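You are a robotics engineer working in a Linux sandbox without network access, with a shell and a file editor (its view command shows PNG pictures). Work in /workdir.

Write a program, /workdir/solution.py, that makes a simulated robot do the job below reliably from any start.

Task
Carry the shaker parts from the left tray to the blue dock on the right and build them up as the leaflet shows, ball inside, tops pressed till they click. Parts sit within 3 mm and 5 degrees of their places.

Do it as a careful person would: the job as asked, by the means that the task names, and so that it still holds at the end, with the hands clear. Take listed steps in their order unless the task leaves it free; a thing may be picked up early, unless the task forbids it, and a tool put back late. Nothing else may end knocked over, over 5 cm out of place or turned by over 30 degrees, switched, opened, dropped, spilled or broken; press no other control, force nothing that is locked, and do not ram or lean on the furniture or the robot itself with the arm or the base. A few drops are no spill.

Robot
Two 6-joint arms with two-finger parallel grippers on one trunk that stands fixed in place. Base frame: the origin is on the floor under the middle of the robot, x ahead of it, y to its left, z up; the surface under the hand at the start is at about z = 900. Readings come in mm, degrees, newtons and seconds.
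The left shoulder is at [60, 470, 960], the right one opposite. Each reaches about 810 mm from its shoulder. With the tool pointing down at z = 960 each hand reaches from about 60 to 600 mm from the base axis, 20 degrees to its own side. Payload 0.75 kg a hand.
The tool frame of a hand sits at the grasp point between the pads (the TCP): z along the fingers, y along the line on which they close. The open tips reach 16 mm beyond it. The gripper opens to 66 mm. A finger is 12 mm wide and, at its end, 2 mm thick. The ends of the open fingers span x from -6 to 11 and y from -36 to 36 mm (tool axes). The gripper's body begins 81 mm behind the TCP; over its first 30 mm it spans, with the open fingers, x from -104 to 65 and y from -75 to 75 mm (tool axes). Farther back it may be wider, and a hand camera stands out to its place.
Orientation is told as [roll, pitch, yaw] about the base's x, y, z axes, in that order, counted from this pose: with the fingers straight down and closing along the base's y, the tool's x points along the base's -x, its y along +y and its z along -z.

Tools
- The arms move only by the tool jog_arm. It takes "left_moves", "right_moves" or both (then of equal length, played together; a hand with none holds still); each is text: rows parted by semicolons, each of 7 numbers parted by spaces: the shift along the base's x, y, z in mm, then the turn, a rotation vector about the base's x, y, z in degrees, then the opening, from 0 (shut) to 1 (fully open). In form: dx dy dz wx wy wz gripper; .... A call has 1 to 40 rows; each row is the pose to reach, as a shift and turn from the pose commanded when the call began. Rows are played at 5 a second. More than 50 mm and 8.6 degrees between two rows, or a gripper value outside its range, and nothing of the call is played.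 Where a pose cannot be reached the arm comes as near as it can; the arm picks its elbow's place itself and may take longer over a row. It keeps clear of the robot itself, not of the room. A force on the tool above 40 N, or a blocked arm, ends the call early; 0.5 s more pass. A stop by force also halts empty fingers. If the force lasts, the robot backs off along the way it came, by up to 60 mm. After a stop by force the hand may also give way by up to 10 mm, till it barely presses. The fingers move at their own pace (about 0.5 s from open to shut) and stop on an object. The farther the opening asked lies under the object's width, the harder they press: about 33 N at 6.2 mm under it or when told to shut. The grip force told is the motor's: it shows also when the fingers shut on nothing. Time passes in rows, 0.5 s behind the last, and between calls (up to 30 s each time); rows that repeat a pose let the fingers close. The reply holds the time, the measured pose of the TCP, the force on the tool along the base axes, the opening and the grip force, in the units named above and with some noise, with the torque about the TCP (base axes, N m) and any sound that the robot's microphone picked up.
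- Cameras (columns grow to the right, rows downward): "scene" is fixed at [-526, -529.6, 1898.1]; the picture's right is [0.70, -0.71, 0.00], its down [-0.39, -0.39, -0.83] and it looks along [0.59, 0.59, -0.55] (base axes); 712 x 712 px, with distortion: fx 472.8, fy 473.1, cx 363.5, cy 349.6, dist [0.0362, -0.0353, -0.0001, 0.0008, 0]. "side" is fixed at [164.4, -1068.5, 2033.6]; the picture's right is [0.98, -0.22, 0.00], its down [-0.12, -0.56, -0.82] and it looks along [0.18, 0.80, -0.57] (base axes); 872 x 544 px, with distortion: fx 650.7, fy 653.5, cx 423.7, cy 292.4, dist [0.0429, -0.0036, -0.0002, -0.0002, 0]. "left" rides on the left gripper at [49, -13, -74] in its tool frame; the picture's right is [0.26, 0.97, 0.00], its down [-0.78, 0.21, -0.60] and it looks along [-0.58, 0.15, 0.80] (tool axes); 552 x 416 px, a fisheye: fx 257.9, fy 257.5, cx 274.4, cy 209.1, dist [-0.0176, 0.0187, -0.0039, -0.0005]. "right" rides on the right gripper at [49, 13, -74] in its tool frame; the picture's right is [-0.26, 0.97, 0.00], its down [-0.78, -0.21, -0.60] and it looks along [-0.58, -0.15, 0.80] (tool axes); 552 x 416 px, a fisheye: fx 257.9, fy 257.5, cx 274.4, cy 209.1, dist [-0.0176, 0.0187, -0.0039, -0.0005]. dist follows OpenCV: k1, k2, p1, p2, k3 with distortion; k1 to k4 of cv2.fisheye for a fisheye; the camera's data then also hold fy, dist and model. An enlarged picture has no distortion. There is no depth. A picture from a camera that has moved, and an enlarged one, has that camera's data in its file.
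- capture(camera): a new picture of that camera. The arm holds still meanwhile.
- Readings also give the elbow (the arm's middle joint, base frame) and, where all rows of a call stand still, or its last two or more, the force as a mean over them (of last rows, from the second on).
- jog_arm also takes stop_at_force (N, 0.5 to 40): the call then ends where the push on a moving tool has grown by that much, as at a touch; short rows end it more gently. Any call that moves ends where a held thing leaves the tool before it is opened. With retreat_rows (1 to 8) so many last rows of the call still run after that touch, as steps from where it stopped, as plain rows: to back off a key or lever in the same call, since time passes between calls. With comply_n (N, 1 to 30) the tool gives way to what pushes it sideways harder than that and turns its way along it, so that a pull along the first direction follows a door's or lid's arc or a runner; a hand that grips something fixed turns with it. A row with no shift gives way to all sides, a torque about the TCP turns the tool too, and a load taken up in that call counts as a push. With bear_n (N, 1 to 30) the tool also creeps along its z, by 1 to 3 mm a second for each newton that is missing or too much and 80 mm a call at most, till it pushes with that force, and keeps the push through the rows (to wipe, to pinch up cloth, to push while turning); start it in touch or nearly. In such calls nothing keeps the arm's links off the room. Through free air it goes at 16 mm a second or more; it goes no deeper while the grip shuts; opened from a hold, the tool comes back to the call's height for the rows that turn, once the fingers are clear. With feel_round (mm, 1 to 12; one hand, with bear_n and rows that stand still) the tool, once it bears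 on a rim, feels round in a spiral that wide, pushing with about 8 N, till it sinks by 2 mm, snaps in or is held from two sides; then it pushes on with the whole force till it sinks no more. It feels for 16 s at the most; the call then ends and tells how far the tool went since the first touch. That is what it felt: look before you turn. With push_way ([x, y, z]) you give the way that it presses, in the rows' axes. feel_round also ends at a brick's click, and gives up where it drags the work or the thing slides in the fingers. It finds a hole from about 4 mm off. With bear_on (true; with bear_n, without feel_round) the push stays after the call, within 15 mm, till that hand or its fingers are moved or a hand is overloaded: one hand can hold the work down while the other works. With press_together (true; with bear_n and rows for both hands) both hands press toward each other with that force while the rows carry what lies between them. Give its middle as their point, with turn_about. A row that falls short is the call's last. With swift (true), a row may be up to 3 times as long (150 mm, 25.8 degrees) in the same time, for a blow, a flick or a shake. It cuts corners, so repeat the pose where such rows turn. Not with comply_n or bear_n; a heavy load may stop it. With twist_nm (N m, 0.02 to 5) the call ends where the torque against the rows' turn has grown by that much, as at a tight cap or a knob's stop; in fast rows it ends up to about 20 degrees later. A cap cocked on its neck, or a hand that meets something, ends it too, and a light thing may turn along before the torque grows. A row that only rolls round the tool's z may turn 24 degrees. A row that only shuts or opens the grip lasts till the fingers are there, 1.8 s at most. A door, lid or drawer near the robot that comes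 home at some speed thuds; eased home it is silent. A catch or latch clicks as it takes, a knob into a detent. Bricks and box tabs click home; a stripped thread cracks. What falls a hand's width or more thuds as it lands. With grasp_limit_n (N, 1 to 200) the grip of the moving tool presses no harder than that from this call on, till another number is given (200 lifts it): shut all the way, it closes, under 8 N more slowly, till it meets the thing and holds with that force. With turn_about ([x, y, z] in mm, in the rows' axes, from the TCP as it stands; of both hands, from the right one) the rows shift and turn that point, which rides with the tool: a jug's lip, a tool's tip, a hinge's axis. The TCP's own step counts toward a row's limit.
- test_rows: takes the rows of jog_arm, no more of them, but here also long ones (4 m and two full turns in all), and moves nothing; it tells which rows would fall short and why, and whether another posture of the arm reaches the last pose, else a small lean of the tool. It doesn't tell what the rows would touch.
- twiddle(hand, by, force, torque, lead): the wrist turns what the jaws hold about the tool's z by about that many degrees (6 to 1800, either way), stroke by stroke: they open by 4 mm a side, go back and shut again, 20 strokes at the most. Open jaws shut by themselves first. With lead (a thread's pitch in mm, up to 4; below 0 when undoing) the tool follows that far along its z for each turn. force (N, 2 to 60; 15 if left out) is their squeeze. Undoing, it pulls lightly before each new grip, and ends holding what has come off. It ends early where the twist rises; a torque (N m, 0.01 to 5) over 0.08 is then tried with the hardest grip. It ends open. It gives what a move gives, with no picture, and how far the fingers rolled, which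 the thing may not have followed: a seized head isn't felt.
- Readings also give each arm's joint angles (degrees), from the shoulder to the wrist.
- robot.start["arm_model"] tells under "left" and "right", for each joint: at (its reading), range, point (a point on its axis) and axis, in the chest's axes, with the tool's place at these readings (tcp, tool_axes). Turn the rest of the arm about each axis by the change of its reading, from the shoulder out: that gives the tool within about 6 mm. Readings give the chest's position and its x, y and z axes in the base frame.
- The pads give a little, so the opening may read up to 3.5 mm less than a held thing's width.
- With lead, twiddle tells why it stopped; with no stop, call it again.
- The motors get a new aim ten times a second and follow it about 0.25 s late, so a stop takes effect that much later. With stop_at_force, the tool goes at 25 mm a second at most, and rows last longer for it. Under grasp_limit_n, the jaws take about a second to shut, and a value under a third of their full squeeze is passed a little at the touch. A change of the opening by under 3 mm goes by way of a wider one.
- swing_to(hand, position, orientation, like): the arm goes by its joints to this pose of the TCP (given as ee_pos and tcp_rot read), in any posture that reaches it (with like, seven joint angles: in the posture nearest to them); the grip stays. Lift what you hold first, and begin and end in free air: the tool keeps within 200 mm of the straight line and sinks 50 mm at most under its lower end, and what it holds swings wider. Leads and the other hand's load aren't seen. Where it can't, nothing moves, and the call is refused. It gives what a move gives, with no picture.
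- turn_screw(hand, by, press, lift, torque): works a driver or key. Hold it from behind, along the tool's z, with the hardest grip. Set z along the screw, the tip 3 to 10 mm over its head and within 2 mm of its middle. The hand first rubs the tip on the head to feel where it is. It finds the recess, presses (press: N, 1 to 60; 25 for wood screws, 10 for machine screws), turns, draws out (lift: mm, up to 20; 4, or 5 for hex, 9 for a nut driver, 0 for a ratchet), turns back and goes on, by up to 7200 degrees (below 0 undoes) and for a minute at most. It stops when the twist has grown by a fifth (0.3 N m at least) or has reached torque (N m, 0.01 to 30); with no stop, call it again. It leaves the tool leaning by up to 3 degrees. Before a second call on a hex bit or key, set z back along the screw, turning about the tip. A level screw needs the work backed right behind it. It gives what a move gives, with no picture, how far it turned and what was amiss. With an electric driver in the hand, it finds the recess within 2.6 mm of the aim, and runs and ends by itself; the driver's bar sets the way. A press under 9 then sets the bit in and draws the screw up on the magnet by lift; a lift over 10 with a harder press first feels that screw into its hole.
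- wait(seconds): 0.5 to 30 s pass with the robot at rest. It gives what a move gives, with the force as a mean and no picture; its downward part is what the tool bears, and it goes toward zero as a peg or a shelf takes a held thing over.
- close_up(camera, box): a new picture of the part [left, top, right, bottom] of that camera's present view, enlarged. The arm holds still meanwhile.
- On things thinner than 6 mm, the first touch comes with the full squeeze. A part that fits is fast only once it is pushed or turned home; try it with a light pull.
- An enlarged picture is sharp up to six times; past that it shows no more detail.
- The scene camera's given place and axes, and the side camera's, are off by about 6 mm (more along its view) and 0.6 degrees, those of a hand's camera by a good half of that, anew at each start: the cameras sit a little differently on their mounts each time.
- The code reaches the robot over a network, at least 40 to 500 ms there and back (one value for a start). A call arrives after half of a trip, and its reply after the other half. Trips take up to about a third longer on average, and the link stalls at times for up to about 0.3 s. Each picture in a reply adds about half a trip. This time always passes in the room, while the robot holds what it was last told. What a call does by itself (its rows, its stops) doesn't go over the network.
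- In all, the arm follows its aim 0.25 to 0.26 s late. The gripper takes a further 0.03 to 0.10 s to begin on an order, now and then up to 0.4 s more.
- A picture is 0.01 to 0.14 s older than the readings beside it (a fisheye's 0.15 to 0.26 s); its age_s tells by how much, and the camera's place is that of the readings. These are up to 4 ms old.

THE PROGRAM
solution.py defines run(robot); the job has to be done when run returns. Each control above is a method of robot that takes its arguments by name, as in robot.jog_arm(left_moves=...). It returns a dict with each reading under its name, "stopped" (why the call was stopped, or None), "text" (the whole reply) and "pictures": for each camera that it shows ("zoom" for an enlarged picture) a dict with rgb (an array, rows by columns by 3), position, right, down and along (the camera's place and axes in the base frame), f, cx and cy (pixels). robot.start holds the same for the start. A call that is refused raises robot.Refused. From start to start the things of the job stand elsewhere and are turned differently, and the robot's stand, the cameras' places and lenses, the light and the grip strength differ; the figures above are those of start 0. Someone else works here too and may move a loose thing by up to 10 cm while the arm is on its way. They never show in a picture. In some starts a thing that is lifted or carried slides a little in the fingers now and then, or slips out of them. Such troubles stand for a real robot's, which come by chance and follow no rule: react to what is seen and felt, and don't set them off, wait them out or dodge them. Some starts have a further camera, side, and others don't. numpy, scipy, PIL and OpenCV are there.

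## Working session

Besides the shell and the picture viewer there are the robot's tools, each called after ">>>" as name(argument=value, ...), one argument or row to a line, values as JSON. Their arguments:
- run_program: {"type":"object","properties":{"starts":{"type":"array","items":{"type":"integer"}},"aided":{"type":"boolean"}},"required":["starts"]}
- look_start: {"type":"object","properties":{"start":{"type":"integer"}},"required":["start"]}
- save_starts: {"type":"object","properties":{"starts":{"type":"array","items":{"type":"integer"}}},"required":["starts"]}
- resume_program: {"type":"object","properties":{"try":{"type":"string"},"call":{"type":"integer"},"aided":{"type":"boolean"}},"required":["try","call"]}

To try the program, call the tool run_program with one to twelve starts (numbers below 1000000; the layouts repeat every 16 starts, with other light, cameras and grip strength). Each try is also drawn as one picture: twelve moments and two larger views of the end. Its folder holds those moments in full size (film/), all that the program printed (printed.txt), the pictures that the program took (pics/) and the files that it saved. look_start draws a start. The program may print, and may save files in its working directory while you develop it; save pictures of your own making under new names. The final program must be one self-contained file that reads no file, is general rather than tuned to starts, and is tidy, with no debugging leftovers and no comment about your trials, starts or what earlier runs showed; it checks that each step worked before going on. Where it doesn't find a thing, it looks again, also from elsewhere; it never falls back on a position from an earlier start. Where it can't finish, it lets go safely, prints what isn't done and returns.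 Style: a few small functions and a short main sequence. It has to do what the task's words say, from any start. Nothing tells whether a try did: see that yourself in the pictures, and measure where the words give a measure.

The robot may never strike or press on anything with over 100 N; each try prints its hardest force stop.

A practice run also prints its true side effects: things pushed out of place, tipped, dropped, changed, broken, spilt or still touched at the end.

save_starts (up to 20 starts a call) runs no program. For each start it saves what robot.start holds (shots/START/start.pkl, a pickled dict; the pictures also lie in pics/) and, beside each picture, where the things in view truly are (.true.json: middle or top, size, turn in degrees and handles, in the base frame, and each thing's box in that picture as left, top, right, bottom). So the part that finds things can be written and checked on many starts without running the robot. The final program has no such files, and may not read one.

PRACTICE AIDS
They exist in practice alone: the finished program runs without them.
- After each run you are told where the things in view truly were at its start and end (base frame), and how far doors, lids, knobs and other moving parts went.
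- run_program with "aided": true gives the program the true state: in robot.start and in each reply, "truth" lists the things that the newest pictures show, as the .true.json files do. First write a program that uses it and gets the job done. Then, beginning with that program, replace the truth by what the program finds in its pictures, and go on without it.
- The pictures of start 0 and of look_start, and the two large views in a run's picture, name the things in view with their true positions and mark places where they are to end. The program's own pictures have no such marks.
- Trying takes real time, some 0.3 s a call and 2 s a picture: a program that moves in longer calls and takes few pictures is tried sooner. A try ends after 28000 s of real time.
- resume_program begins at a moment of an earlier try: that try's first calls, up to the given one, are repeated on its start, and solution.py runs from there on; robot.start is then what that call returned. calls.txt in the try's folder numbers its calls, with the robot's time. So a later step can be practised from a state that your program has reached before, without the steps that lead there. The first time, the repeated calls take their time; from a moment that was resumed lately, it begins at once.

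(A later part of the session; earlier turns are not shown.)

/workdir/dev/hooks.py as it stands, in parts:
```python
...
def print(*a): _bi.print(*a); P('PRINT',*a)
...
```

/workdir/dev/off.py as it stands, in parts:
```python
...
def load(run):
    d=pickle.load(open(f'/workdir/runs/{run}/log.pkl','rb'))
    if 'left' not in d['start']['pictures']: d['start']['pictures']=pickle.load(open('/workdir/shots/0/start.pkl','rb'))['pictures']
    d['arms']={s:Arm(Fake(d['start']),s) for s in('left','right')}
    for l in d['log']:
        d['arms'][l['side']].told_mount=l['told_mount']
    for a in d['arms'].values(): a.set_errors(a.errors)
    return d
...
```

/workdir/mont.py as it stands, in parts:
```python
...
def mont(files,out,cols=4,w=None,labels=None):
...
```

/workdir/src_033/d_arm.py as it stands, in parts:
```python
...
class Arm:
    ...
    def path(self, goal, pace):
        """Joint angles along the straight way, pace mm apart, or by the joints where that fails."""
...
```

```bash
cd /workdir && cp solution.py solution_043.py && cp -r src src_043 && ls runs/043_start9607 && ls runs/043_start9607/pics | wc -l && cat dev/ball5.py dev/multi.py dev/hooks.py && head -30 runs/043_start9607/calls.txt
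```

```text
calls.txt
film
film.png
pics
printed.txt
solution.py
294
"""changes of the ball's true place, with the picture that shows them"""
import pickle,sys,os,re,numpy as np
for run in sorted(os.listdir('runs')):
    if not re.match(sys.argv[1],run) or not os.path.exists(f'runs/{run}/log.pkl'): continue
    d=pickle.load(open(f'runs/{run}/log.pkl','rb')); row=[]; dock=None; last=None
    for l in d['log']:
        for t in l['truth'] or []:
            if t['name']=='shaker dock': dock=np.array(t['centre'][:2])+(0,32)
        b=[t for t in l['truth'] or [] if t['name']=='chilling ball']
        if b and dock is not None and abs(b[0]['centre'][:2]-dock).max()<10 and b[0]['centre'][2]<940:
            now='%d,%d t%d'%(*(b[0]['centre'][:2]-dock),b[0]['tilt'])
            if now!=last: row.append(f"[{l['call']} {l['items'][0][0][:3] if l.get('items') else ''}] {now}"); last=now
    print(run[9:],*row)
exec(open('/workdir/dev/off.py').read())
ims=[];lb=[]
for run,idx in eval(sys.argv[1]).items():
    d=load(run)
    for i in idx:
        l=d['log'][i]; ims.append(show(view_of(d,l,own=True),[(NM[n],p) for n,p in l.get('items',[])] if len(sys.argv)<4 else [],gamma=1 if len(sys.argv)>3 else .7)); lb.append(f"{run[9:]}:{i} {l.get('match',0):.2f}")
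cols=int(sys.argv[2]); os.system('rm -f /workdir/v/*.png'); mont(ims,'/workdir/v/a.png',cols,1500//cols,lb)


# ======== development hooks
import pickle as _pk, time as _time, sys as _sys, builtins as _bi
np.set_printoptions(precision=2,suppress=True,linewidth=200)
LOG=[]; PLAYS=[]; OUT={}; CALLS=[0]; LAST={}
def P(*a): _bi.print(f'[{CALLS[0]}]',*a,file=open('out.txt','a'))
def print(*a): _bi.print(*a); P('PRINT',*a)
def _stack(n=9):
    f=_sys._getframe(2); o=[]
    while f and len(o)<n:
        if not f.f_code.co_name.startswith(('_','<')): o.append(f.f_code.co_name)
        f=f.f_back
    return o
TN={"tin's mouth":'shaker tin','tin':'shaker tin','ball':'chilling ball','strainer':'strainer top','cap':'shaker cap','jigger':'copper jigger'}
class _Spy:
    def __init__(s,r): s._r=r; s.start=r.start; s.Refused=r.Refused
    def __getattr__(s,n):
        f=getattr(s._r,n)
        def _g(**k):
            CALLS[0]+=1; r=f(**k)
            if r.get('heard'): P('HEARD',r['heard'],n,_stack(4),r.get('right_ft_force'))
            if r.get('stopped'): P('STOPPED',r['stopped'],_stack())
            if 'short' in r.get('text',''): P('TEXT',r['text'][:400])
            if n in('capture','close_up'):
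                LAST['truth']=r.get('truth') or []
                for t in LAST['truth']:
                    if t['name'] in TN.values() and t['centre'][2]<890: raise Lost('dev: off the counter')
                    if t['name'] in('shaker dock','drying tray'):
                        o=LAST.setdefault(t['name'],t['centre'])
                        if norm(np.subtract(o,t['centre']))>2.5: P('MOVED',t['name'],o,t['centre']); LAST[t['name']]=t['centre']
            LAST['clock']=r.get('clock',LAST.get('clock')); return r
        return _g
_vinit=View.__init__
def _vi(self,picture,*a,**k):
    _vinit(self,picture,*a,**k); self.picture=picture
View.__init__=_vi
_snap=Arm.snap
def _sn(self,target,radius,*a,**k):
    v=_snap(self,target,radius,*a,**k)
    p=dict(v.picture); p['png']=cv2.imencode('.png',p.pop('rgb'))[1]
    LOG.append(dict(side=self.side,joints=self.joints,errors=self.errors,width=self.width,target=np.array(target),radius=radius,pic=p,pose=self.pose,camera=v.camera,told_mount=self.told_mount,call=CALLS[0],stack=_stack(),truth=LAST.get('truth')))
    return v
Arm.snap=_sn
_play=Arm.play
def _pl(self,*a,**k):
    try: return _play(self,*a,**k)
    finally: PLAYS.append(dict(side=self.side,q=self.joints,aim=self.aim,pose=self.pose,push=self.push,width=self.width,call=CALLS[0],stack=_stack()))
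Arm.play=_pl
_bf=best_fit; MATCHES=[]
def best_fit(view,shape,guess,doubt,others):
    s=_bf(view,shape,guess,doubt,others); MATCHES.append(round(float(s.match),2)); LAST['others']=others; return s
_sight=sight
def sight(scene,arm,shape,*guesses):
    MATCHES.clear(); s=_sight(scene,arm,shape,*guesses); (guess,doubt),others=guesses[0],LAST['others']; t=[(t['centre'],t.get('tilt')) for t in LAST.get('truth',[]) if t['name']==TN.get(shape.name)]
    LOG[-1].update(items=[(shape.name,s.pose)],match=s.match,guess=guess,doubt=doubt,others=[(o.name,p) for o,p in others])
    P(f'  #{len(LOG)-1}',LOG[-1]['side'][0],'/'.join([n for n in LOG[-1]['stack'] if n not in('sight','sightings','measure','remeasure')][:2]),shape.name,'%.2f'%s.match,*([MATCHES] if len(MATCHES)>1 else []),'d',gap(s.pose,guess)[:5],'at',place(s.pose@shape.middle).round(1),'lean %.1f'%lean(s.pose),*t)
    return s
def _trace(name,fmt):
    f=globals()[name]
    def _w(*a,**k):
        r=f(*a,**k); P(name,fmt(a,r)); return r
    globals()[name]=_w
_trace('scan',lambda a,r:(a[1:3],[s.name for s in a[0].poses if s in a[0].loose()],len(a[0].cups)))
_trace('pick',lambda a,r:(a[1].side,a[2].name,'tilt %.0f width %.1f'%(180-lean(a[3]),a[1].width)))
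_trace('free_spot',lambda a,r:a[1].centre(r[0]))
_trace('plan',lambda a,r:(a[1].side,a[2].name,'%.1f'%r[0],'tilt %.0f'%(180-lean(r[1]))))
_trace('placing',lambda a,r:'lean %.0f tilt %.0f'%(lean(r),180-lean(r@inv(a[1].hold))))
_trace('seen_at_goal',lambda a,r:(a[1].name,r))
_trace('tamp',lambda a,r:a[1].name)
_land=Arm.land
def _ld(self,goal,*a,**k):
    _land(self,goal,*a,**k); P('landed',gap(self.pose,goal)[:3],self.push)
Arm.land=_ld
_trace('install',lambda a,r:(a[1].name,LAST['clock']))
_cal=calibrate
def calibrate(scene):
    key=round(float(np.sum(scene.left.robot.start['pictures']['scene']['position']))+scene.left.robot.start['pictures']['scene']['f'],1)
    if key in globals().get('KNOWN',{}):
        c=Calibration([scene.left,scene.right]); c.plates={DOCK:None,TRAY:None}; c.assume(np.array(KNOWN[key]))
        for pl,po in c.plates.items(): scene.put_plate(pl,po)
    else: _cal(scene)
    OUT['key']=key; OUT['x']=np.concatenate([scene.left.errors,scene.right.errors]+[(*p[:2,3],bearing(p[:3,0])) for p in scene.plates.values()]); P('calibrated',OUT['x'][36:])
_run=run
def run(robot):
    t=_time.time()
    try: _run(_Spy(robot))
    finally:
        P('real %.0f cpu %.0f'%(_time.time()-t,_time.process_time()),'pictures',len(LOG))
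        st=dict(robot.start); st['pictures']={k:dict(v,rgb=np.zeros(v['rgb'].shape[:2]+(0,))) for k,v in st.get('pictures',{}).items()}
        _pk.dump(dict(log=LOG,start=st,plays=PLAYS,**OUT),open('log.pkl','wb'))
1 1.1 s wait
2 1.3 s capture
3 2.5 s wait
4 2.6 s capture
5 6.0 s jog_arm
6 10.2 s jog_arm
7 11.4 s wait
8 11.5 s capture
9 13.7 s jog_arm
10 14.8 s wait
11 14.9 s capture
12 17.1 s jog_arm
13 18.3 s wait
14 18.4 s capture
15 22.1 s jog_arm
16 23.3 s wait
17 23.4 s close_up
18 23.6 s close_up
19 28.8 s jog_arm
20 29.9 s wait
21 30.1 s close_up
22 33.5 s jog_arm
23 34.7 s wait
24 34.8 s close_up
25 38.2 s jog_arm
26 39.4 s wait
27 39.5 s close_up
28 44.7 s jog_arm
29 45.9 s wait
30 46.0 s close_up
```

View /workdir/runs/043_start9607/film.png

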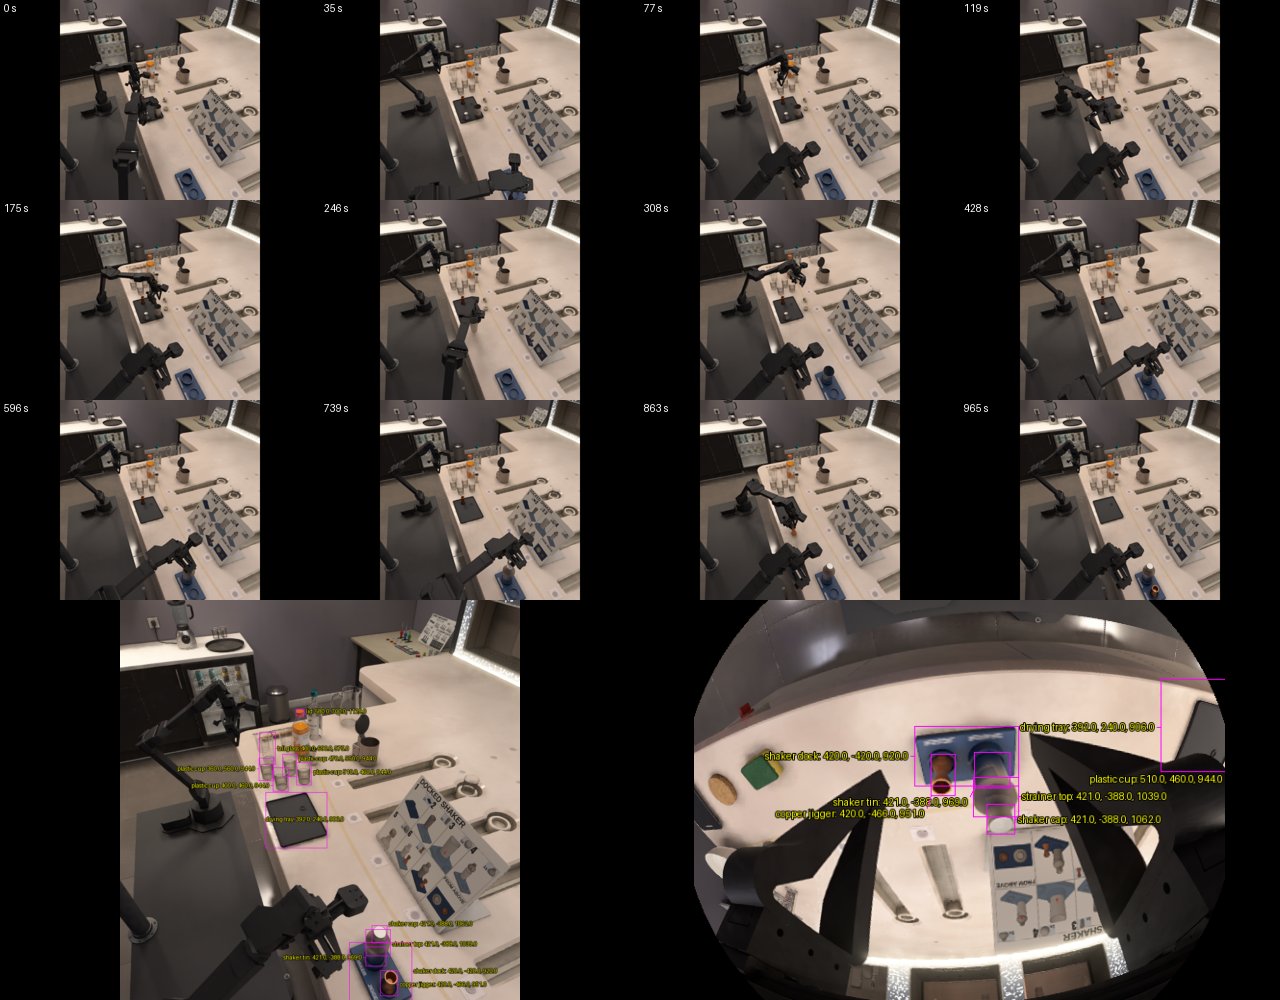

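```bash
cd /workdir && bash dev/build.sh full && cat dev/off.py dev/cut.py dev/pl.py dev/expball.py dev/known.py dev/rep.sh
```

```text
"""offline helpers"""
import sys,glob,pickle,json,os
sys.path[:0]=['/workdir']
from mont import mont
for _f in sorted(glob.glob('/workdir/src/*.py')): exec(compile(open(_f).read(),_f,'exec'))
np.set_printoptions(precision=2,suppress=True,linewidth=200)
class Fake:
    def __init__(s,st): s.start=st
    def wait(s,**k): return s.start
    def capture(s,camera): return s.start
def load(run):
    d=pickle.load(open(f'/workdir/runs/{run}/log.pkl','rb'))
    if 'left' not in d['start']['pictures']: d['start']['pictures']=pickle.load(open('/workdir/shots/0/start.pkl','rb'))['pictures']
    d['arms']={s:Arm(Fake(d['start']),s) for s in('left','right')}
    for l in d['log']:
        d['arms'][l['side']].told_mount=l['told_mount']
    for a in d['arms'].values(): a.set_errors(a.errors)
    return d
def view_of(d,l,target=None,radius=None,own=False,bare=False):
    a=d['arms'][l['side']]; a.width=l['width']; a.joints=l['joints']
    if own: a.set_errors(l['errors'])
    p=dict(l['pic'],rgb=cv2.imdecode(l['pic']['png'],1))
    return View(p,a.pose@a.mount,l['target'] if target is None else target,radius or l['radius'],[] if bare else apply(a.pose,finger_pieces(a.width)))
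def truth(s):
    T={}
    for k in os.listdir('/workdir/shots'):
      if int(k)%16==s%16:
        for f in glob.glob(f'/workdir/shots/{k}/pics/*.true.json'):
            for t in json.load(open(f))['things']:
                if t['name']=='plastic cup': T.setdefault('cups',{})[tuple(t['centre'])]=t
                else: T[t['name']]=t
    return T
def show(v,items=(),gamma=.7,k=1):
    im=(255*(v.rgb/255)**gamma).astype(np.uint8)[...,::-1].copy(); im[v.clear==0]=im[v.clear==0]//2+np.uint8([60,0,0])
    im=cv2.resize(im,None,fx=k,fy=k)
    for n,(shape,pose) in enumerate(items):
        for u in v.outline(shape,pose)[1]: cv2.circle(im,tuple(np.round(((u+.5)*k-.5)*16).astype(int).tolist()),10,[(0,255,0),(0,0,255),(255,255,0),(0,255,255),(255,0,255),(255,128,0)][min(n,5)],-1,cv2.LINE_AA,4)
    return np.ascontiguousarray(np.rot90(im,-1))
NM={s.name:s for s in [*SHAPES,MOUTH,DOCK,TRAY]}
import re,sys
run,a,b=sys.argv[1],int(sys.argv[2]),int(sys.argv[3]); pat=sys.argv[4] if len(sys.argv)>4 else ''
for l in open(f'/workdir/runs/{run}/out.txt'):
    m=re.match(r'\[(\d+)\]',l)
    if m and a<=int(m[1])<=b and 'scan ((' not in l and re.search(pat,l):
        l=re.sub(r' d \[.*?\] at',' at',l); l=re.sub(r'/\w+','',l); l=re.sub(r'\.0\b','',l); print(re.sub(' +',' ',l.rstrip())[:150])
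import pickle,numpy as np,sys
np.set_printoptions(precision=1,suppress=True,linewidth=200)
d=pickle.load(open(f'/workdir/runs/{sys.argv[1]}/log.pkl','rb'))
for p in d['plays']:
    if int(sys.argv[2])<=p['call']<=int(sys.argv[3]): print(p['call'],p['side'][0],p['pose'][:3,3],p['q']-p['aim'],p['push'],p['width'],'/'.join(p['stack'][:4]))


# ======== development: how the ball falls and rolls
def TT(arm):
    r=arm.robot.close_up(camera=arm.side,box=[176,108,376,308]); t={o['name']:o for o in r['truth']}
    return [(t[n]['centre'],t[n]['tilt'],t[n]['yaw']) for n in('chilling ball','shaker tin','strainer top') if n in t and t[n]['centre'][1]<0]
def drops(scene):
    arm=scene.right; find(scene,BALL); shift(scene,BALL)
    spot=scene.lane(0,-170)
    for k in range(20):
        cost,grasp=plan(scene,arm,BALL,frame(spot+82*UP)@SPINS); pick(scene,arm,BALL,grasp)
        target=placing(scene,arm,frame(spot+82*UP)@SPINS); goal=target@inv(arm.hold)
        travel(scene,arm,raised(goal,20)); arm.settle(raised(goal,5),2); arm.land(goal,beyond=0)
        check_hold(scene,arm); before=arm.pose@arm.hold; p0=arm.pose; t0=[t['centre'] for t in LAST['truth'] if t['name']=='chilling ball']; h=BALL.centre(arm.hold); w=arm.width
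        m=k%4
        if m==0: arm.grip(36,6)
        if m==1: arm.grip(38,1)
        if m==2: arm.grip(29,3); arm.rest(); check_hold_=arm.width; arm.grip(38,1)
        if m==3: arm.grip(36,30)
        arm.load=None; arm.rest(); p1=arm.pose
        guess=frame([*place(before)[:2],COUNTER]); s=sight(scene,arm,BALL,(guess,STANDING)); t1=[(t['centre'],t['tilt']) for t in LAST['truth'] if t['name']=='chilling ball']
        P('DROP',m,'hold',h,'w',w,'hand',gap(p1,p0)[:3],'ball',(BALL.centre(s.pose)-BALL.centre(before)),'%.2f'%s.match,'true',np.subtract(t1[0][0],t0[0]) if t0 and t1 else None,t1 and t1[0][1],'y axis',p0[:2,1])
        scene.poses[BALL]=s.pose
        if s.match<0.6: find(scene,BALL)
def landings(scene,mishaps):
    arm=scene.right
    for part in(TIN,BALL): persist(scene,part,mishaps)
    find(scene,STRAINER); fetch(scene,STRAINER)
    def down(goal):
        while gap(arm.pose,goal)[2]>2.5 and arm.push<9:
            arm.nudge(goal,1.5)
            if gap(arm.pose,goal)[2]<11: P('STEP',gap(arm.pose,goal)[:3],arm.push,*TT(arm))
    for off in [(0,0),(1,0),(-1,0),(0,1),(0,-1),(2,0),(-2,0),(0,2),(0,-2),(0,0)]:
        target=bring_over(scene,STRAINER); goal=frame((*off,0))@target@inv(arm.hold); P('TRIAL',off); down(goal); arm.relax(goal)
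    for way in [(1,0,0),(0,1,0)]:
        for s in [*np.arange(.5,4,.5),*np.arange(3,-4,-.5),*np.arange(-3,.1,.5)]:
            for _ in range(2): arm.nudge(frame(np.multiply(way,s))@goal,np.clip(gap(arm.pose,goal)[2]-3,-.5,.5))
            P('SIDE',gap(arm.pose,goal)[:3],arm.push,*TT(arm))
def _run(robot):
    scene, mishaps = Scene(Arm(robot,'left'), Arm(robot,'right')), (Trouble, robot.Refused); calibrate(scene)
    if OUT['key'] in DROPKEYS: drops(scene)
    else: landings(scene,mishaps)
DROPKEYS=(1622.3,1401.0)
import pickle,glob,os,numpy as np
K=pickle.load(open('/workdir/dev/KNOWN.pkl','rb')) if os.path.exists('/workdir/dev/KNOWN.pkl') else {}
for s,x in pickle.load(open('/workdir/dev/CAL.pkl','rb')).items():
    c=pickle.load(open(f'/workdir/shots/{s}/start.pkl','rb'))['pictures']['scene']; K.setdefault(round(float(np.sum(c['position']))+c['f'],1),x)
for f in glob.glob('/workdir/runs/*/log.pkl'):
    if not os.path.exists(f+'.seen'):
        d=pickle.load(open(f,'rb')); open(f+'.seen','w')
        if 'key' in d: K[d['key']]=d['x']
pickle.dump(K,open('/workdir/dev/KNOWN.pkl','wb'))
print('KNOWN='+repr({k:np.round(v,4).tolist() for k,v in K.items()}))
for d in /workdir/runs/$1_start*; do echo "== $(basename $d)"; grep -h "PRINT\|INJECTED\|TEXT\|MOVED\|thud\|real \|tamp" $d/out.txt | grep -v "injected drop" | sed 's/; the commanded pose.*//; s/PRINT //' | cut -c1-${2:-130}; done
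```

>>> run_program(
  starts=[9607,9608,9609,9611],
  aided=true,
)

```text
start 9607: the program ran to its end; ended at 956 s after 694 calls; force stops 0; side effects: none; picture: runs/044_start9607/film.png
truly, at the start (base frame, mm): shaker tin middle [442.0, 135.0, 957.0], turned 178.0 degrees; chilling ball middle [566.0, 285.0, 916.0], turned -116.0 degrees; copper jigger middle [379.0, 320.0, 939.0], turned -178.0 degrees; strainer top middle [355.0, 150.0, 930.0], turned -91.0 degrees; shaker cap middle [532.0, 179.0, 911.0], turned 161.0 degrees; drying tray middle [392.0, 240.0, 906.0], turned -91.0 degrees; plastic cup middle [400.0, 460.0, 944.0], turned -90.0 degrees; lane three send button middle [607.0, -80.0, 902.0], slid to -0.0 (shut 0.0, open 2.0); plastic cup middle [510.0, 460.0, 944.0], turned 10.0 degrees; lane two send button middle [621.0, 152.0, 902.0], slid to -0.0 (shut 0.0, open 2.0); plastic cup middle [360.0, 560.0, 944.0], turned 60.0 degrees; shaker dock middle [420.0, -420.0, 920.0], turned -90.0 degrees
truly, at the end (base frame, mm): shaker tin middle [421.0, -388.0, 969.0], turned 111.0 degrees; chilling ball middle [420.0, -387.0, 936.0], turned 156.0 degrees; copper jigger middle [420.0, -465.0, 951.0], turned 178.0 degrees; strainer top middle [421.0, -388.0, 1039.0], turned -153.0 degrees; shaker cap middle [421.0, -388.0, 1062.0], turned 83.0 degrees; plastic cup middle [400.0, 460.0, 944.0], turned -90.0 degrees; plastic cup middle [360.0, 560.0, 944.0], turned 60.0 degrees; shaker dock middle [420.0, -420.0, 920.0], turned -90.0 degrees; plastic cup middle [470.0, 550.0, 944.0], turned -40.0 degrees; plastic cup middle [510.0, 460.0, 944.0], turned 10.0 degrees; drying tray middle [392.0, 240.0, 906.0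], turned -91.0 degrees; tall glass middle [400.0, 690.0, 975.0], turned -90.0 degrees; lid middle [580.0, 700.0, 1129.0], turned -70.0 degrees
truly, parts that move: lane three send button slides from 0 (shut) to 2 (open) mm: -0 at the start, -0 to -0 on the way, -0 at the end; lane two send button slides from 0 (shut) to 2 (open) mm: -0 at the start, -0 to -0 on the way, -0 at the end; lane four send button slides from 0 (shut) to 2 (open) mm: -0 at the start, -0 to -0 on the way, -0 at the end; lane five send button slides from 0 (shut) to 2 (open) mm: -0 at the start, -0 to -0 on the way, -0 at the end; lane one send button slides from 0 (shut) to 2 (open) mm: -0 at the start, -0 to -0 on the way, -0 at the end; lane six send button slides from 0 (shut) to 2 (open) mm: -0 at the start, -0 to -0 on the way, -0 at the end
The shaker is built.

start 9608: the program ran to its end; ended at 1024 s after 784 calls; force stops 0; side effects: none; picture: runs/044_start9608/film.png
truly, at the start (base frame, mm): shaker tin middle [522.0, 101.0, 953.0], turned 84.0 degrees; chilling ball middle [429.0, 315.0, 920.0], turned 92.0 degrees; copper jigger middle [384.0, 204.0, 939.0], turned 165.0 degrees; strainer top middle [307.0, 154.0, 930.0], turned -96.0 degrees; shaker cap middle [514.0, 290.0, 911.0], turned 132.0 degrees; plastic cup middle [350.0, 510.0, 944.0], turned -90.0 degrees; drying tray middle [352.0, 239.0, 906.0], turned -96.0 degrees; plastic cup middle [460.0, 510.0, 944.0], turned 10.0 degrees; shaker dock middle [370.0, -370.0, 920.0], turned -90.0 degrees; plastic cup middle [420.0, 600.0, 944.0], turned -40.0 degrees; plastic cup middle [310.0, 610.0, 944.0], turned 60.0 degrees; lane one send button middle [600.0, 437.0, 902.0], slid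 to -0.0 (shut 0.0, open 2.0); lane two send button middle [571.0, 202.0, 902.0], slid to -0.0 (shut 0.0, open 2.0); jigger middle [550.0, 630.0, 944.0], turned -90.0 degrees; lane five send button middle [579.0, -494.0, 902.0], slid to -0.0 (shut 0.0, open 2.0); sponge middle [320.0, -810.0, 916.0]
truly, at the end (base frame, mm): shaker tin middle [371.0, -338.0, 969.0], turned 25.0 degrees; chilling ball middle [372.0, -339.0, 936.0], turned 0.0 degrees; copper jigger middle [370.0, -414.0, 951.0], turned 167.0 degrees; strainer top middle [371.0, -338.0, 1039.0], turned -177.0 degrees; shaker cap middle [371.0, -338.0, 1062.0], turned 48.0 degrees; plastic cup middle [350.0, 510.0, 944.0], turned -90.0 degrees; shaker dock middle [370.0, -370.0, 920.0], turned -90.0 degrees; plastic cup middle [310.0, 610.0, 944.0], turned 60.0 degrees; plastic cup middle [460.0, 510.0, 944.0], turned 10.0 degrees; plastic cup middle [420.0, 600.0, 944.0], turned -40.0 degrees; drying tray middle [352.0, 239.0, 906.0], turned -96.0 degrees; tall glass middle [350.0, 740.0, 975.0], turned -90.0 degrees; lid middle [530.0, 750.0, 1129.0], turned -70.0 degrees
truly, parts that move: lane one send button slides from 0 (shut) to 2 (open) mm: -0 at the start, -0 to -0 on the way, -0 at the end; lane two send button slides from 0 (shut) to 2 (open) mm: -0 at the start, -0 to -0 on the way, -0 at the end; lane five send button slides from 0 (shut) to 2 (open) mm: -0 at the start, -0 to -0 on the way, -0 at the end; lane four send button slides from 0 (shut) to 2 (open) mm: -0 at the start, -0 to -0 on the way, -0 at the end; lane three send button slides from 0 (shut) to 2 (open) mm: -0 at the start, -0 to -0 on the way, -0 at the end; lane six send button slides from 0 (shut) to 2 (open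) mm: -0 at the start, -0 to -0 on the way, -0 at the end
Mishap: the strainer does not show where it was expected.
Mishap: the strainer is not in the right hand.
Mishap: the right arm was stopped: stopped in row 1 (right hand): the held thing left the tool; the commanded pose is now the measured one.
The shaker is built.

start 9609: the program ran to its end; ended at 1131 s after 863 calls; force stops 0; side effects: none; picture: runs/044_start9609/film.png
truly, at the start (base frame, mm): shaker tin middle [543.0, 366.0, 953.0], turned 15.0 degrees; chilling ball middle [444.0, 314.0, 921.0], turned -93.0 degrees; copper jigger middle [410.0, 173.0, 939.0], turned 179.0 degrees; strainer top middle [331.0, 205.0, 930.0], turned 93.0 degrees; shaker cap middle [422.0, 89.0, 911.0], turned -171.0 degrees; drying tray middle [394.0, 272.0, 906.0], turned -93.0 degrees; plastic cup middle [400.0, 510.0, 944.0], turned -90.0 degrees; plastic cup middle [510.0, 510.0, 944.0], turned 10.0 degrees; lane two send button middle [621.0, 202.0, 902.0], slid to -0.0 (shut 0.0, open 2.0); lane three send button middle [607.0, -30.0, 902.0], slid to -0.0 (shut 0.0, open 2.0); plastic cup middle [360.0, 610.0, 944.0], turned 60.0 degrees; shaker dock middle [420.0, -370.0, 920.0], turned -90.0 degrees; plastic cup middle [470.0, 600.0, 944.0], turned -40.0 degrees; lane four send button middle [611.0, -262.0, 902.0], slid to -0.0 (shut 0.0, open 2.0)
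truly, at the end (base frame, mm): shaker tin middle [421.0, -338.0, 969.0], turned -33.0 degrees; chilling ball middle [419.0, -339.0, 936.0], turned -177.0 degrees; copper jigger middle [420.0, -414.0, 951.0], turned -166.0 degrees; strainer top middle [421.0, -338.0, 1039.0], turned 34.0 degrees; shaker cap middle [421.0, -338.0, 1062.0], turned 121.0 degrees; plastic cup middle [400.0, 510.0, 944.0], turned -90.0 degrees; plastic cup middle [360.0, 610.0, 944.0], turned 60.0 degrees; shaker dock middle [420.0, -370.0, 920.0], turned -90.0 degrees; drying tray middle [394.0, 272.0, 906.0], turned -94.0 degrees; plastic cup middle [510.0, 510.0, 944.0], turned 10.0 degrees; plastic cup middle [470.0, 600.0, 944.0], turned -40.0 degrees; tall glass middle [400.0, 740.0, 975.0], turned -90.0 degrees
truly, parts that move: lane two send button slides from 0 (shut) to 2 (open) mm: -0 at the start, -0 to -0 on the way, -0 at the end; lane three send button slides from 0 (shut) to 2 (open) mm: -0 at the start, -0 to -0 on the way, -0 at the end; lane four send button slides from 0 (shut) to 2 (open) mm: -0 at the start, -0 to -0 on the way, -0 at the end; lane five send button slides from 0 (shut) to 2 (open) mm: -0 at the start, -0 to -0 on the way, -0 at the end; lane six send button slides from 0 (shut) to 2 (open) mm: -0 at the start, -0 to -0 on the way, -0 at the end; lane one send button slides from 0 (shut) to 2 (open) mm: -0 at the start, -0 to -0 on the way, -0 at the end; shaker lid turns from 0 (shut) to 100 (open) degrees: 100 at the start, 100 to 100 on the way, 100 at the end
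Mishap: the tin does not show where it was expected.
Mishap: the strainer does not show where it was expected.
The shaker is built.

start 9611: the program ran to its end; ended at 995 s after 731 calls; force stops 0; side effects: none; picture: runs/044_start9611/film.png
truly, at the start (base frame, mm): shaker tin middle [324.0, 387.0, 957.0], turned 34.0 degrees; chilling ball middle [524.0, 407.0, 916.0], turned -58.0 degrees; copper jigger middle [319.0, 70.0, 935.0], turned -126.0 degrees; strainer top middle [313.0, 270.0, 930.0], turned 103.0 degrees; shaker cap middle [418.0, 314.0, 915.0], turned -22.0 degrees; drying tray middle [346.0, 341.0, 906.0], turned -90.0 degrees; shaker dock middle [370.0, -320.0, 920.0], turned -90.0 degrees; plastic cup middle [350.0, 560.0, 944.0], turned -90.0 degrees; sponge middle [320.0, -760.0, 916.0]; lane five send button middle [579.0, -444.0, 902.0], slid to -0.0 (shut 0.0, open 2.0); plastic cup middle [460.0, 560.0, 944.0], turned 10.0 degrees; lane two send button middle [571.0, 252.0, 902.0], slid to -0.0 (shut 0.0, open 2.0); plastic cup middle [310.0, 660.0, 944.0], turned 60.0 degrees; plastic cup middle [420.0, 650.0, 944.0], turned -40.0 degrees; lane four send button middle [561.0, -211.0, 902.0], slid to -0.0 (shut 0.0, open 2.0)
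truly, at the end (base frame, mm): shaker tin middle [371.0, -287.0, 969.0], turned -47.0 degrees; chilling ball middle [372.0, -286.0, 936.0], turned -85.0 degrees; copper jigger middle [369.0, -365.0, 951.0], turned -105.0 degrees; strainer top middle [371.0, -287.0, 1039.0], turned 24.0 degrees; shaker cap middle [371.0, -287.0, 1062.0], turned -60.0 degrees; plastic cup middle [350.0, 560.0, 944.0], turned -90.0 degrees; drying tray middle [346.0, 341.0, 906.0], turned -90.0 degrees; shaker dock middle [370.0, -320.0, 920.0], turned -90.0 degrees; plastic cup middle [310.0, 660.0, 944.0], turned 60.0 degrees; plastic cup middle [460.0, 560.0, 944.0], turned 10.0 degrees; plastic cup middle [420.0, 650.0, 944.0], turned -40.0 degrees; sponge middle [320.0, -760.0, 916.0]; lane five send button middle [579.0, -444.0, 902.0], slid to -0.0 (shut 0.0, open 2.0)
truly, parts that move: lane five send button slides from 0 (shut) to 2 (open) mm: -0 at the start, -0 to -0 on the way, -0 at the end; lane two send button slides from 0 (shut) to 2 (open) mm: -0 at the start, -0 to -0 on the way, -0 at the end; lane four send button slides from 0 (shut) to 2 (open) mm: -0 at the start, -0 to -0 on the way, -0 at the end; lane three send button slides from 0 (shut) to 2 (open) mm: -0 at the start, -0 to -0 on the way, -0 at the end; lane six send button slides from 0 (shut) to 2 (open) mm: -0 at the start, -0 to -0 on the way, -0 at the end; lane one send button slides from 0 (shut) to 2 (open) mm: -0 at the start, -0 to -0 on the way, -0 at the end; shaker lid turns from 0 (shut) to 100 (open) degrees: 100 at the start, 100 to 100 on the way, 100 at the end
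Mishap: the strainer is not in the left hand.
Mishap: the left arm was stopped: stopped in row 1 (left hand): the held thing left the tool; the commanded pose is now the measured one.
The shaker is built.
```

```bash
cd /workdir && python dev/ball5.py 044; for s in 9607 9608 9609 9611; do echo == $s; grep -n "put_in_ball\|seen_at_goal/verify ball\|bring_over.*ball" runs/044_start$s/out.txt | cut -c1-210; done; ls runs/043_start9607/pics | head -8; cat runs/043_start9607/pics/$(ls runs/043_start9607/pics | grep json | sed -n 60p)
```

```text
9607 [322 bal] 0,0 t2 [414 str] 0,1 t1 [449 str] 0,1 t0 [546 cap] 1,1 t1 [576 cap] 0,1 t1
9608 [356 bal] 1,0 t3 [512 str] 1,0 t4 [539 str] 1,0 t3 [644 cap] 1,-1 t3 [673 cap] 2,-1 t3
9609 [467 bal] 0,0 t14 [715 cap] 0,-1 t14 [747 cap] -1,-1 t14
9611 [349 bal] 1,1 t2 [497 str] 1,1 t1 [632 cap] 2,1 t3 [666 cap] 2,2 t3
== 9607
68:[290]   #73 r check_hold/bring_over ball 0.94 d [-0.66  0.29 -0.29 -0.   -0.  ] at [ 432.  -385.2 1057.4] lean 0.2 ([420.0, -387.0, 1057.0], 3)
70:[307]   #74 r check_hold/put_in_ball ball 0.93 d [-0.28  0.02 -0.28 -0.   -0.  ] at [ 431.9 -387.1 1029.9] lean 0.3 ([420.0, -389.0, 1029.0], 2)
71:[309]   #75 r aim_anew/put_in_ball tin's mouth 0.85 d [ 0.06  0.08 -0.43  0.35 -0.15] at [ 431.3 -386.4  969.9] lean 0.6 ([421.0, -388.0, 969.0], 0)
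73:[322]   #76 r seen_at_goal/verify ball 0.99 d [ 1.21  0.4   0.12 -0.    0.  ] at [ 432.2 -386.   937.2] lean 0.6 ([420.0, -388.0, 936.0], 2)
== 9608
79:[316]   #84 r check_hold/bring_over ball 0.88 d [-0.45  0.91  0.12 -0.   -0.  ] at [ 373.3 -336.3 1058.4] lean 0.4 ([369.0, -336.0, 1060.0], 3)
81:[338]   #85 r check_hold/put_in_ball ball 0.91 d [-1.16 -0.78  2.47  0.   -0.  ] at [ 372.1 -338.6 1027.2] lean 0.2 ([369.0, -338.0, 1026.0], 3)
82:[340]   #86 r aim_anew/put_in_ball tin's mouth 0.69 d [-0.19 -0.09  0.31 -0.13  0.07] at [ 373.3 -338.2  969.3] lean 0.4 ([371.0, -338.0, 969.0], 0)
84:[356]   #87 r seen_at_goal/verify ball 0.97 d [ 1.4   0.49  0.07 -0.    0.  ] at [ 374.5 -337.8  936.5] lean 0.5 ([371.0, -338.0, 936.0], 3)
== 9609
99:[423]   #96 r check_hold/bring_over ball 0.96 d [-0.78  0.05  1.01 -0.   -0.  ] at [ 426.3 -340.9 1059.5] lean 0.2 ([421.0, -340.0, 1059.0], 16)
101:[443]   #97 r check_hold/put_in_ball ball 1.00 d [-0.26 -0.26  0.28  0.   -0.  ] at [ 425.7 -338.4 1029.5] lean 1.0 ([421.0, -337.0, 1028.0], 15)
102:[445]   #98 r aim_anew/put_in_ball tin's mouth 0.82 d [-0.25 -0.05 -0.08  0.17  0.14] at [ 425.3 -339.   968.9] lean 0.6 ([421.0, -338.0, 969.0], 0)
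104:[467]   #99 r seen_at_goal/verify ball 1.00 d [ 0.7   0.34  0.51 -0.    0.  ] at [ 425.7 -338.7  936.6] lean 0.6 ([420.0, -338.0, 936.0], 14)
== 9611
74:[306]   #79 r check_hold/bring_over ball 0.81 d [ 0.01  0.4  -1.39 -0.    0.  ] at [ 372.4 -285.6 1055.1] lean 0.1 ([369.0, -287.0, 1056.0], 1)
76:[329]   #80 r check_hold/put_in_ball ball 0.87 d [-1.22 -0.63  1.89  0.   -0.  ] at [ 371.4 -285.2 1026.4] lean 0.9 ([370.0, -287.0, 1025.0], 1)
77:[331]   #81 r aim_anew/put_in_ball tin's mouth 0.70 d [-0.43  0.12  0.36  0.28 -0.02] at [ 371.9 -285.8  969.3] lean 0.4 ([371.0, -287.0, 969.0], 0)
79:[349]   #82 r seen_at_goal/verify ball 1.00 d [ 1.27  0.39  0.44 -0.    0.  ] at [ 372.9 -285.5  936.9] lean 0.4 ([371.0, -287.0, 936.0], 2)
000_left.json
000_left.png
000_right.json
000_right.png
000_scene.json
000_scene.png
000_side.json
000_side.png
{"position": [312.1, -398.5, 1132.5], "right": [0.0712, 0.9861, 0.1498], "down": [0.6023, -0.1622, 0.7816], "along": [0.7951, 0.0345, -0.6056], "f": 589.0, "cx": 292.4, "cy": 582.2, "age_s": 0.203}
```

```bash
cd /workdir && cat mont.py && cat > dev/unaided.py <<'E'
import json,glob,sys,cv2,numpy as np
sys.path[:0]=['/workdir']
from mont import mont
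ims=[];lb=[]
for run in sys.argv[1:]:
    fs=sorted(glob.glob(f'runs/{run}/pics/*.json'))
    J=[json.load(open(f)) for f in fs]
    idx=[i for i,j in enumerate(J) if 'zoom' in fs[i] and j['position'][1]<-200 and 1170<j['position'][2]<1220 and i>45]
    print(run,[(i,J[i]['position']) for i in idx][:6])
    i=[i for i in idx if J[i-1]['position'][2]<1135 and J[i-2]['position'][2]<1135 and J[i-1]['position'][1]<-200][0]
    for k in(i-3,i-2,i-1,i):
        ims.append(cv2.imread(fs[k][:-4]+'png')); lb.append(f'{run[9:]}:{k}')
mont(ims,'v/a.png',4,370,lb)
E
python dev/unaided.py 043_start9607 043_start9608 043_start9609 043_start9611
```

```text
import sys,cv2,numpy as np
def mont(files,out,cols=4,w=None,labels=None):
    ims=[cv2.imread(f) if isinstance(f,str) else f for f in files]
    w=w or ims[0].shape[1]
    h=max(int(i.shape[0]*w/i.shape[1]) for i in ims)
    rows=(len(ims)+cols-1)//cols
    M=np.zeros((rows*h,cols*w,3),np.uint8)
    for k,i in enumerate(ims):
        hh=int(i.shape[0]*w/i.shape[1])
        i=cv2.resize(i,(w,hh),interpolation=cv2.INTER_AREA)
        lab=labels[k] if labels else (files[k][-28:] if isinstance(files[k],str) else str(k))
        cv2.putText(i,str(lab),(3,14),0,0.45,(0,255,255),1)
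        M[k//cols*h:k//cols*h+hh,k%cols*w:k%cols*w+w]=i
    cv2.imwrite(out,M)
if __name__=='__main__':
    mont(sys.argv[4:],sys.argv[1],int(sys.argv[2]),int(sys.argv[3]))
043_start9607 [(82, [402.6, -377.9, 1198.9]), (99, [385.9, -385.0, 1171.5]), (102, [314.1, -396.6, 1203.8]), (103, [318.3, -397.2, 1200.6]), (119, [368.2, -388.7, 1190.5]), (120, [365.8, -390.4, 1172.6])]
043_start9608 [(92, [361.5, -314.5, 1195.6]), (103, [256.6, -375.4, 1208.3]), (122, [344.9, -331.8, 1175.8]), (131, [257.6, -365.7, 1203.9]), (132, [256.0, -366.2, 1204.8]), (149, [319.4, -336.0, 1185.1])]
043_start9609 [(63, [305.7, -382.4, 1214.5]), (100, [393.9, -331.9, 1197.3]), (116, [393.4, -341.0, 1180.2]), (119, [311.6, -367.1, 1205.2]), (120, [309.8, -365.7, 1203.9]), (137, [362.4, -352.1, 1186.4])]
043_start9611 [(86, [359.9, -268.4, 1195.8]), (103, [348.0, -288.8, 1177.2]), (106, [263.8, -332.2, 1203.7]), (107, [263.8, -332.1, 1203.6]), (124, [324.4, -298.3, 1191.3]), (125, [324.4, -298.2, 1178.0])]
```

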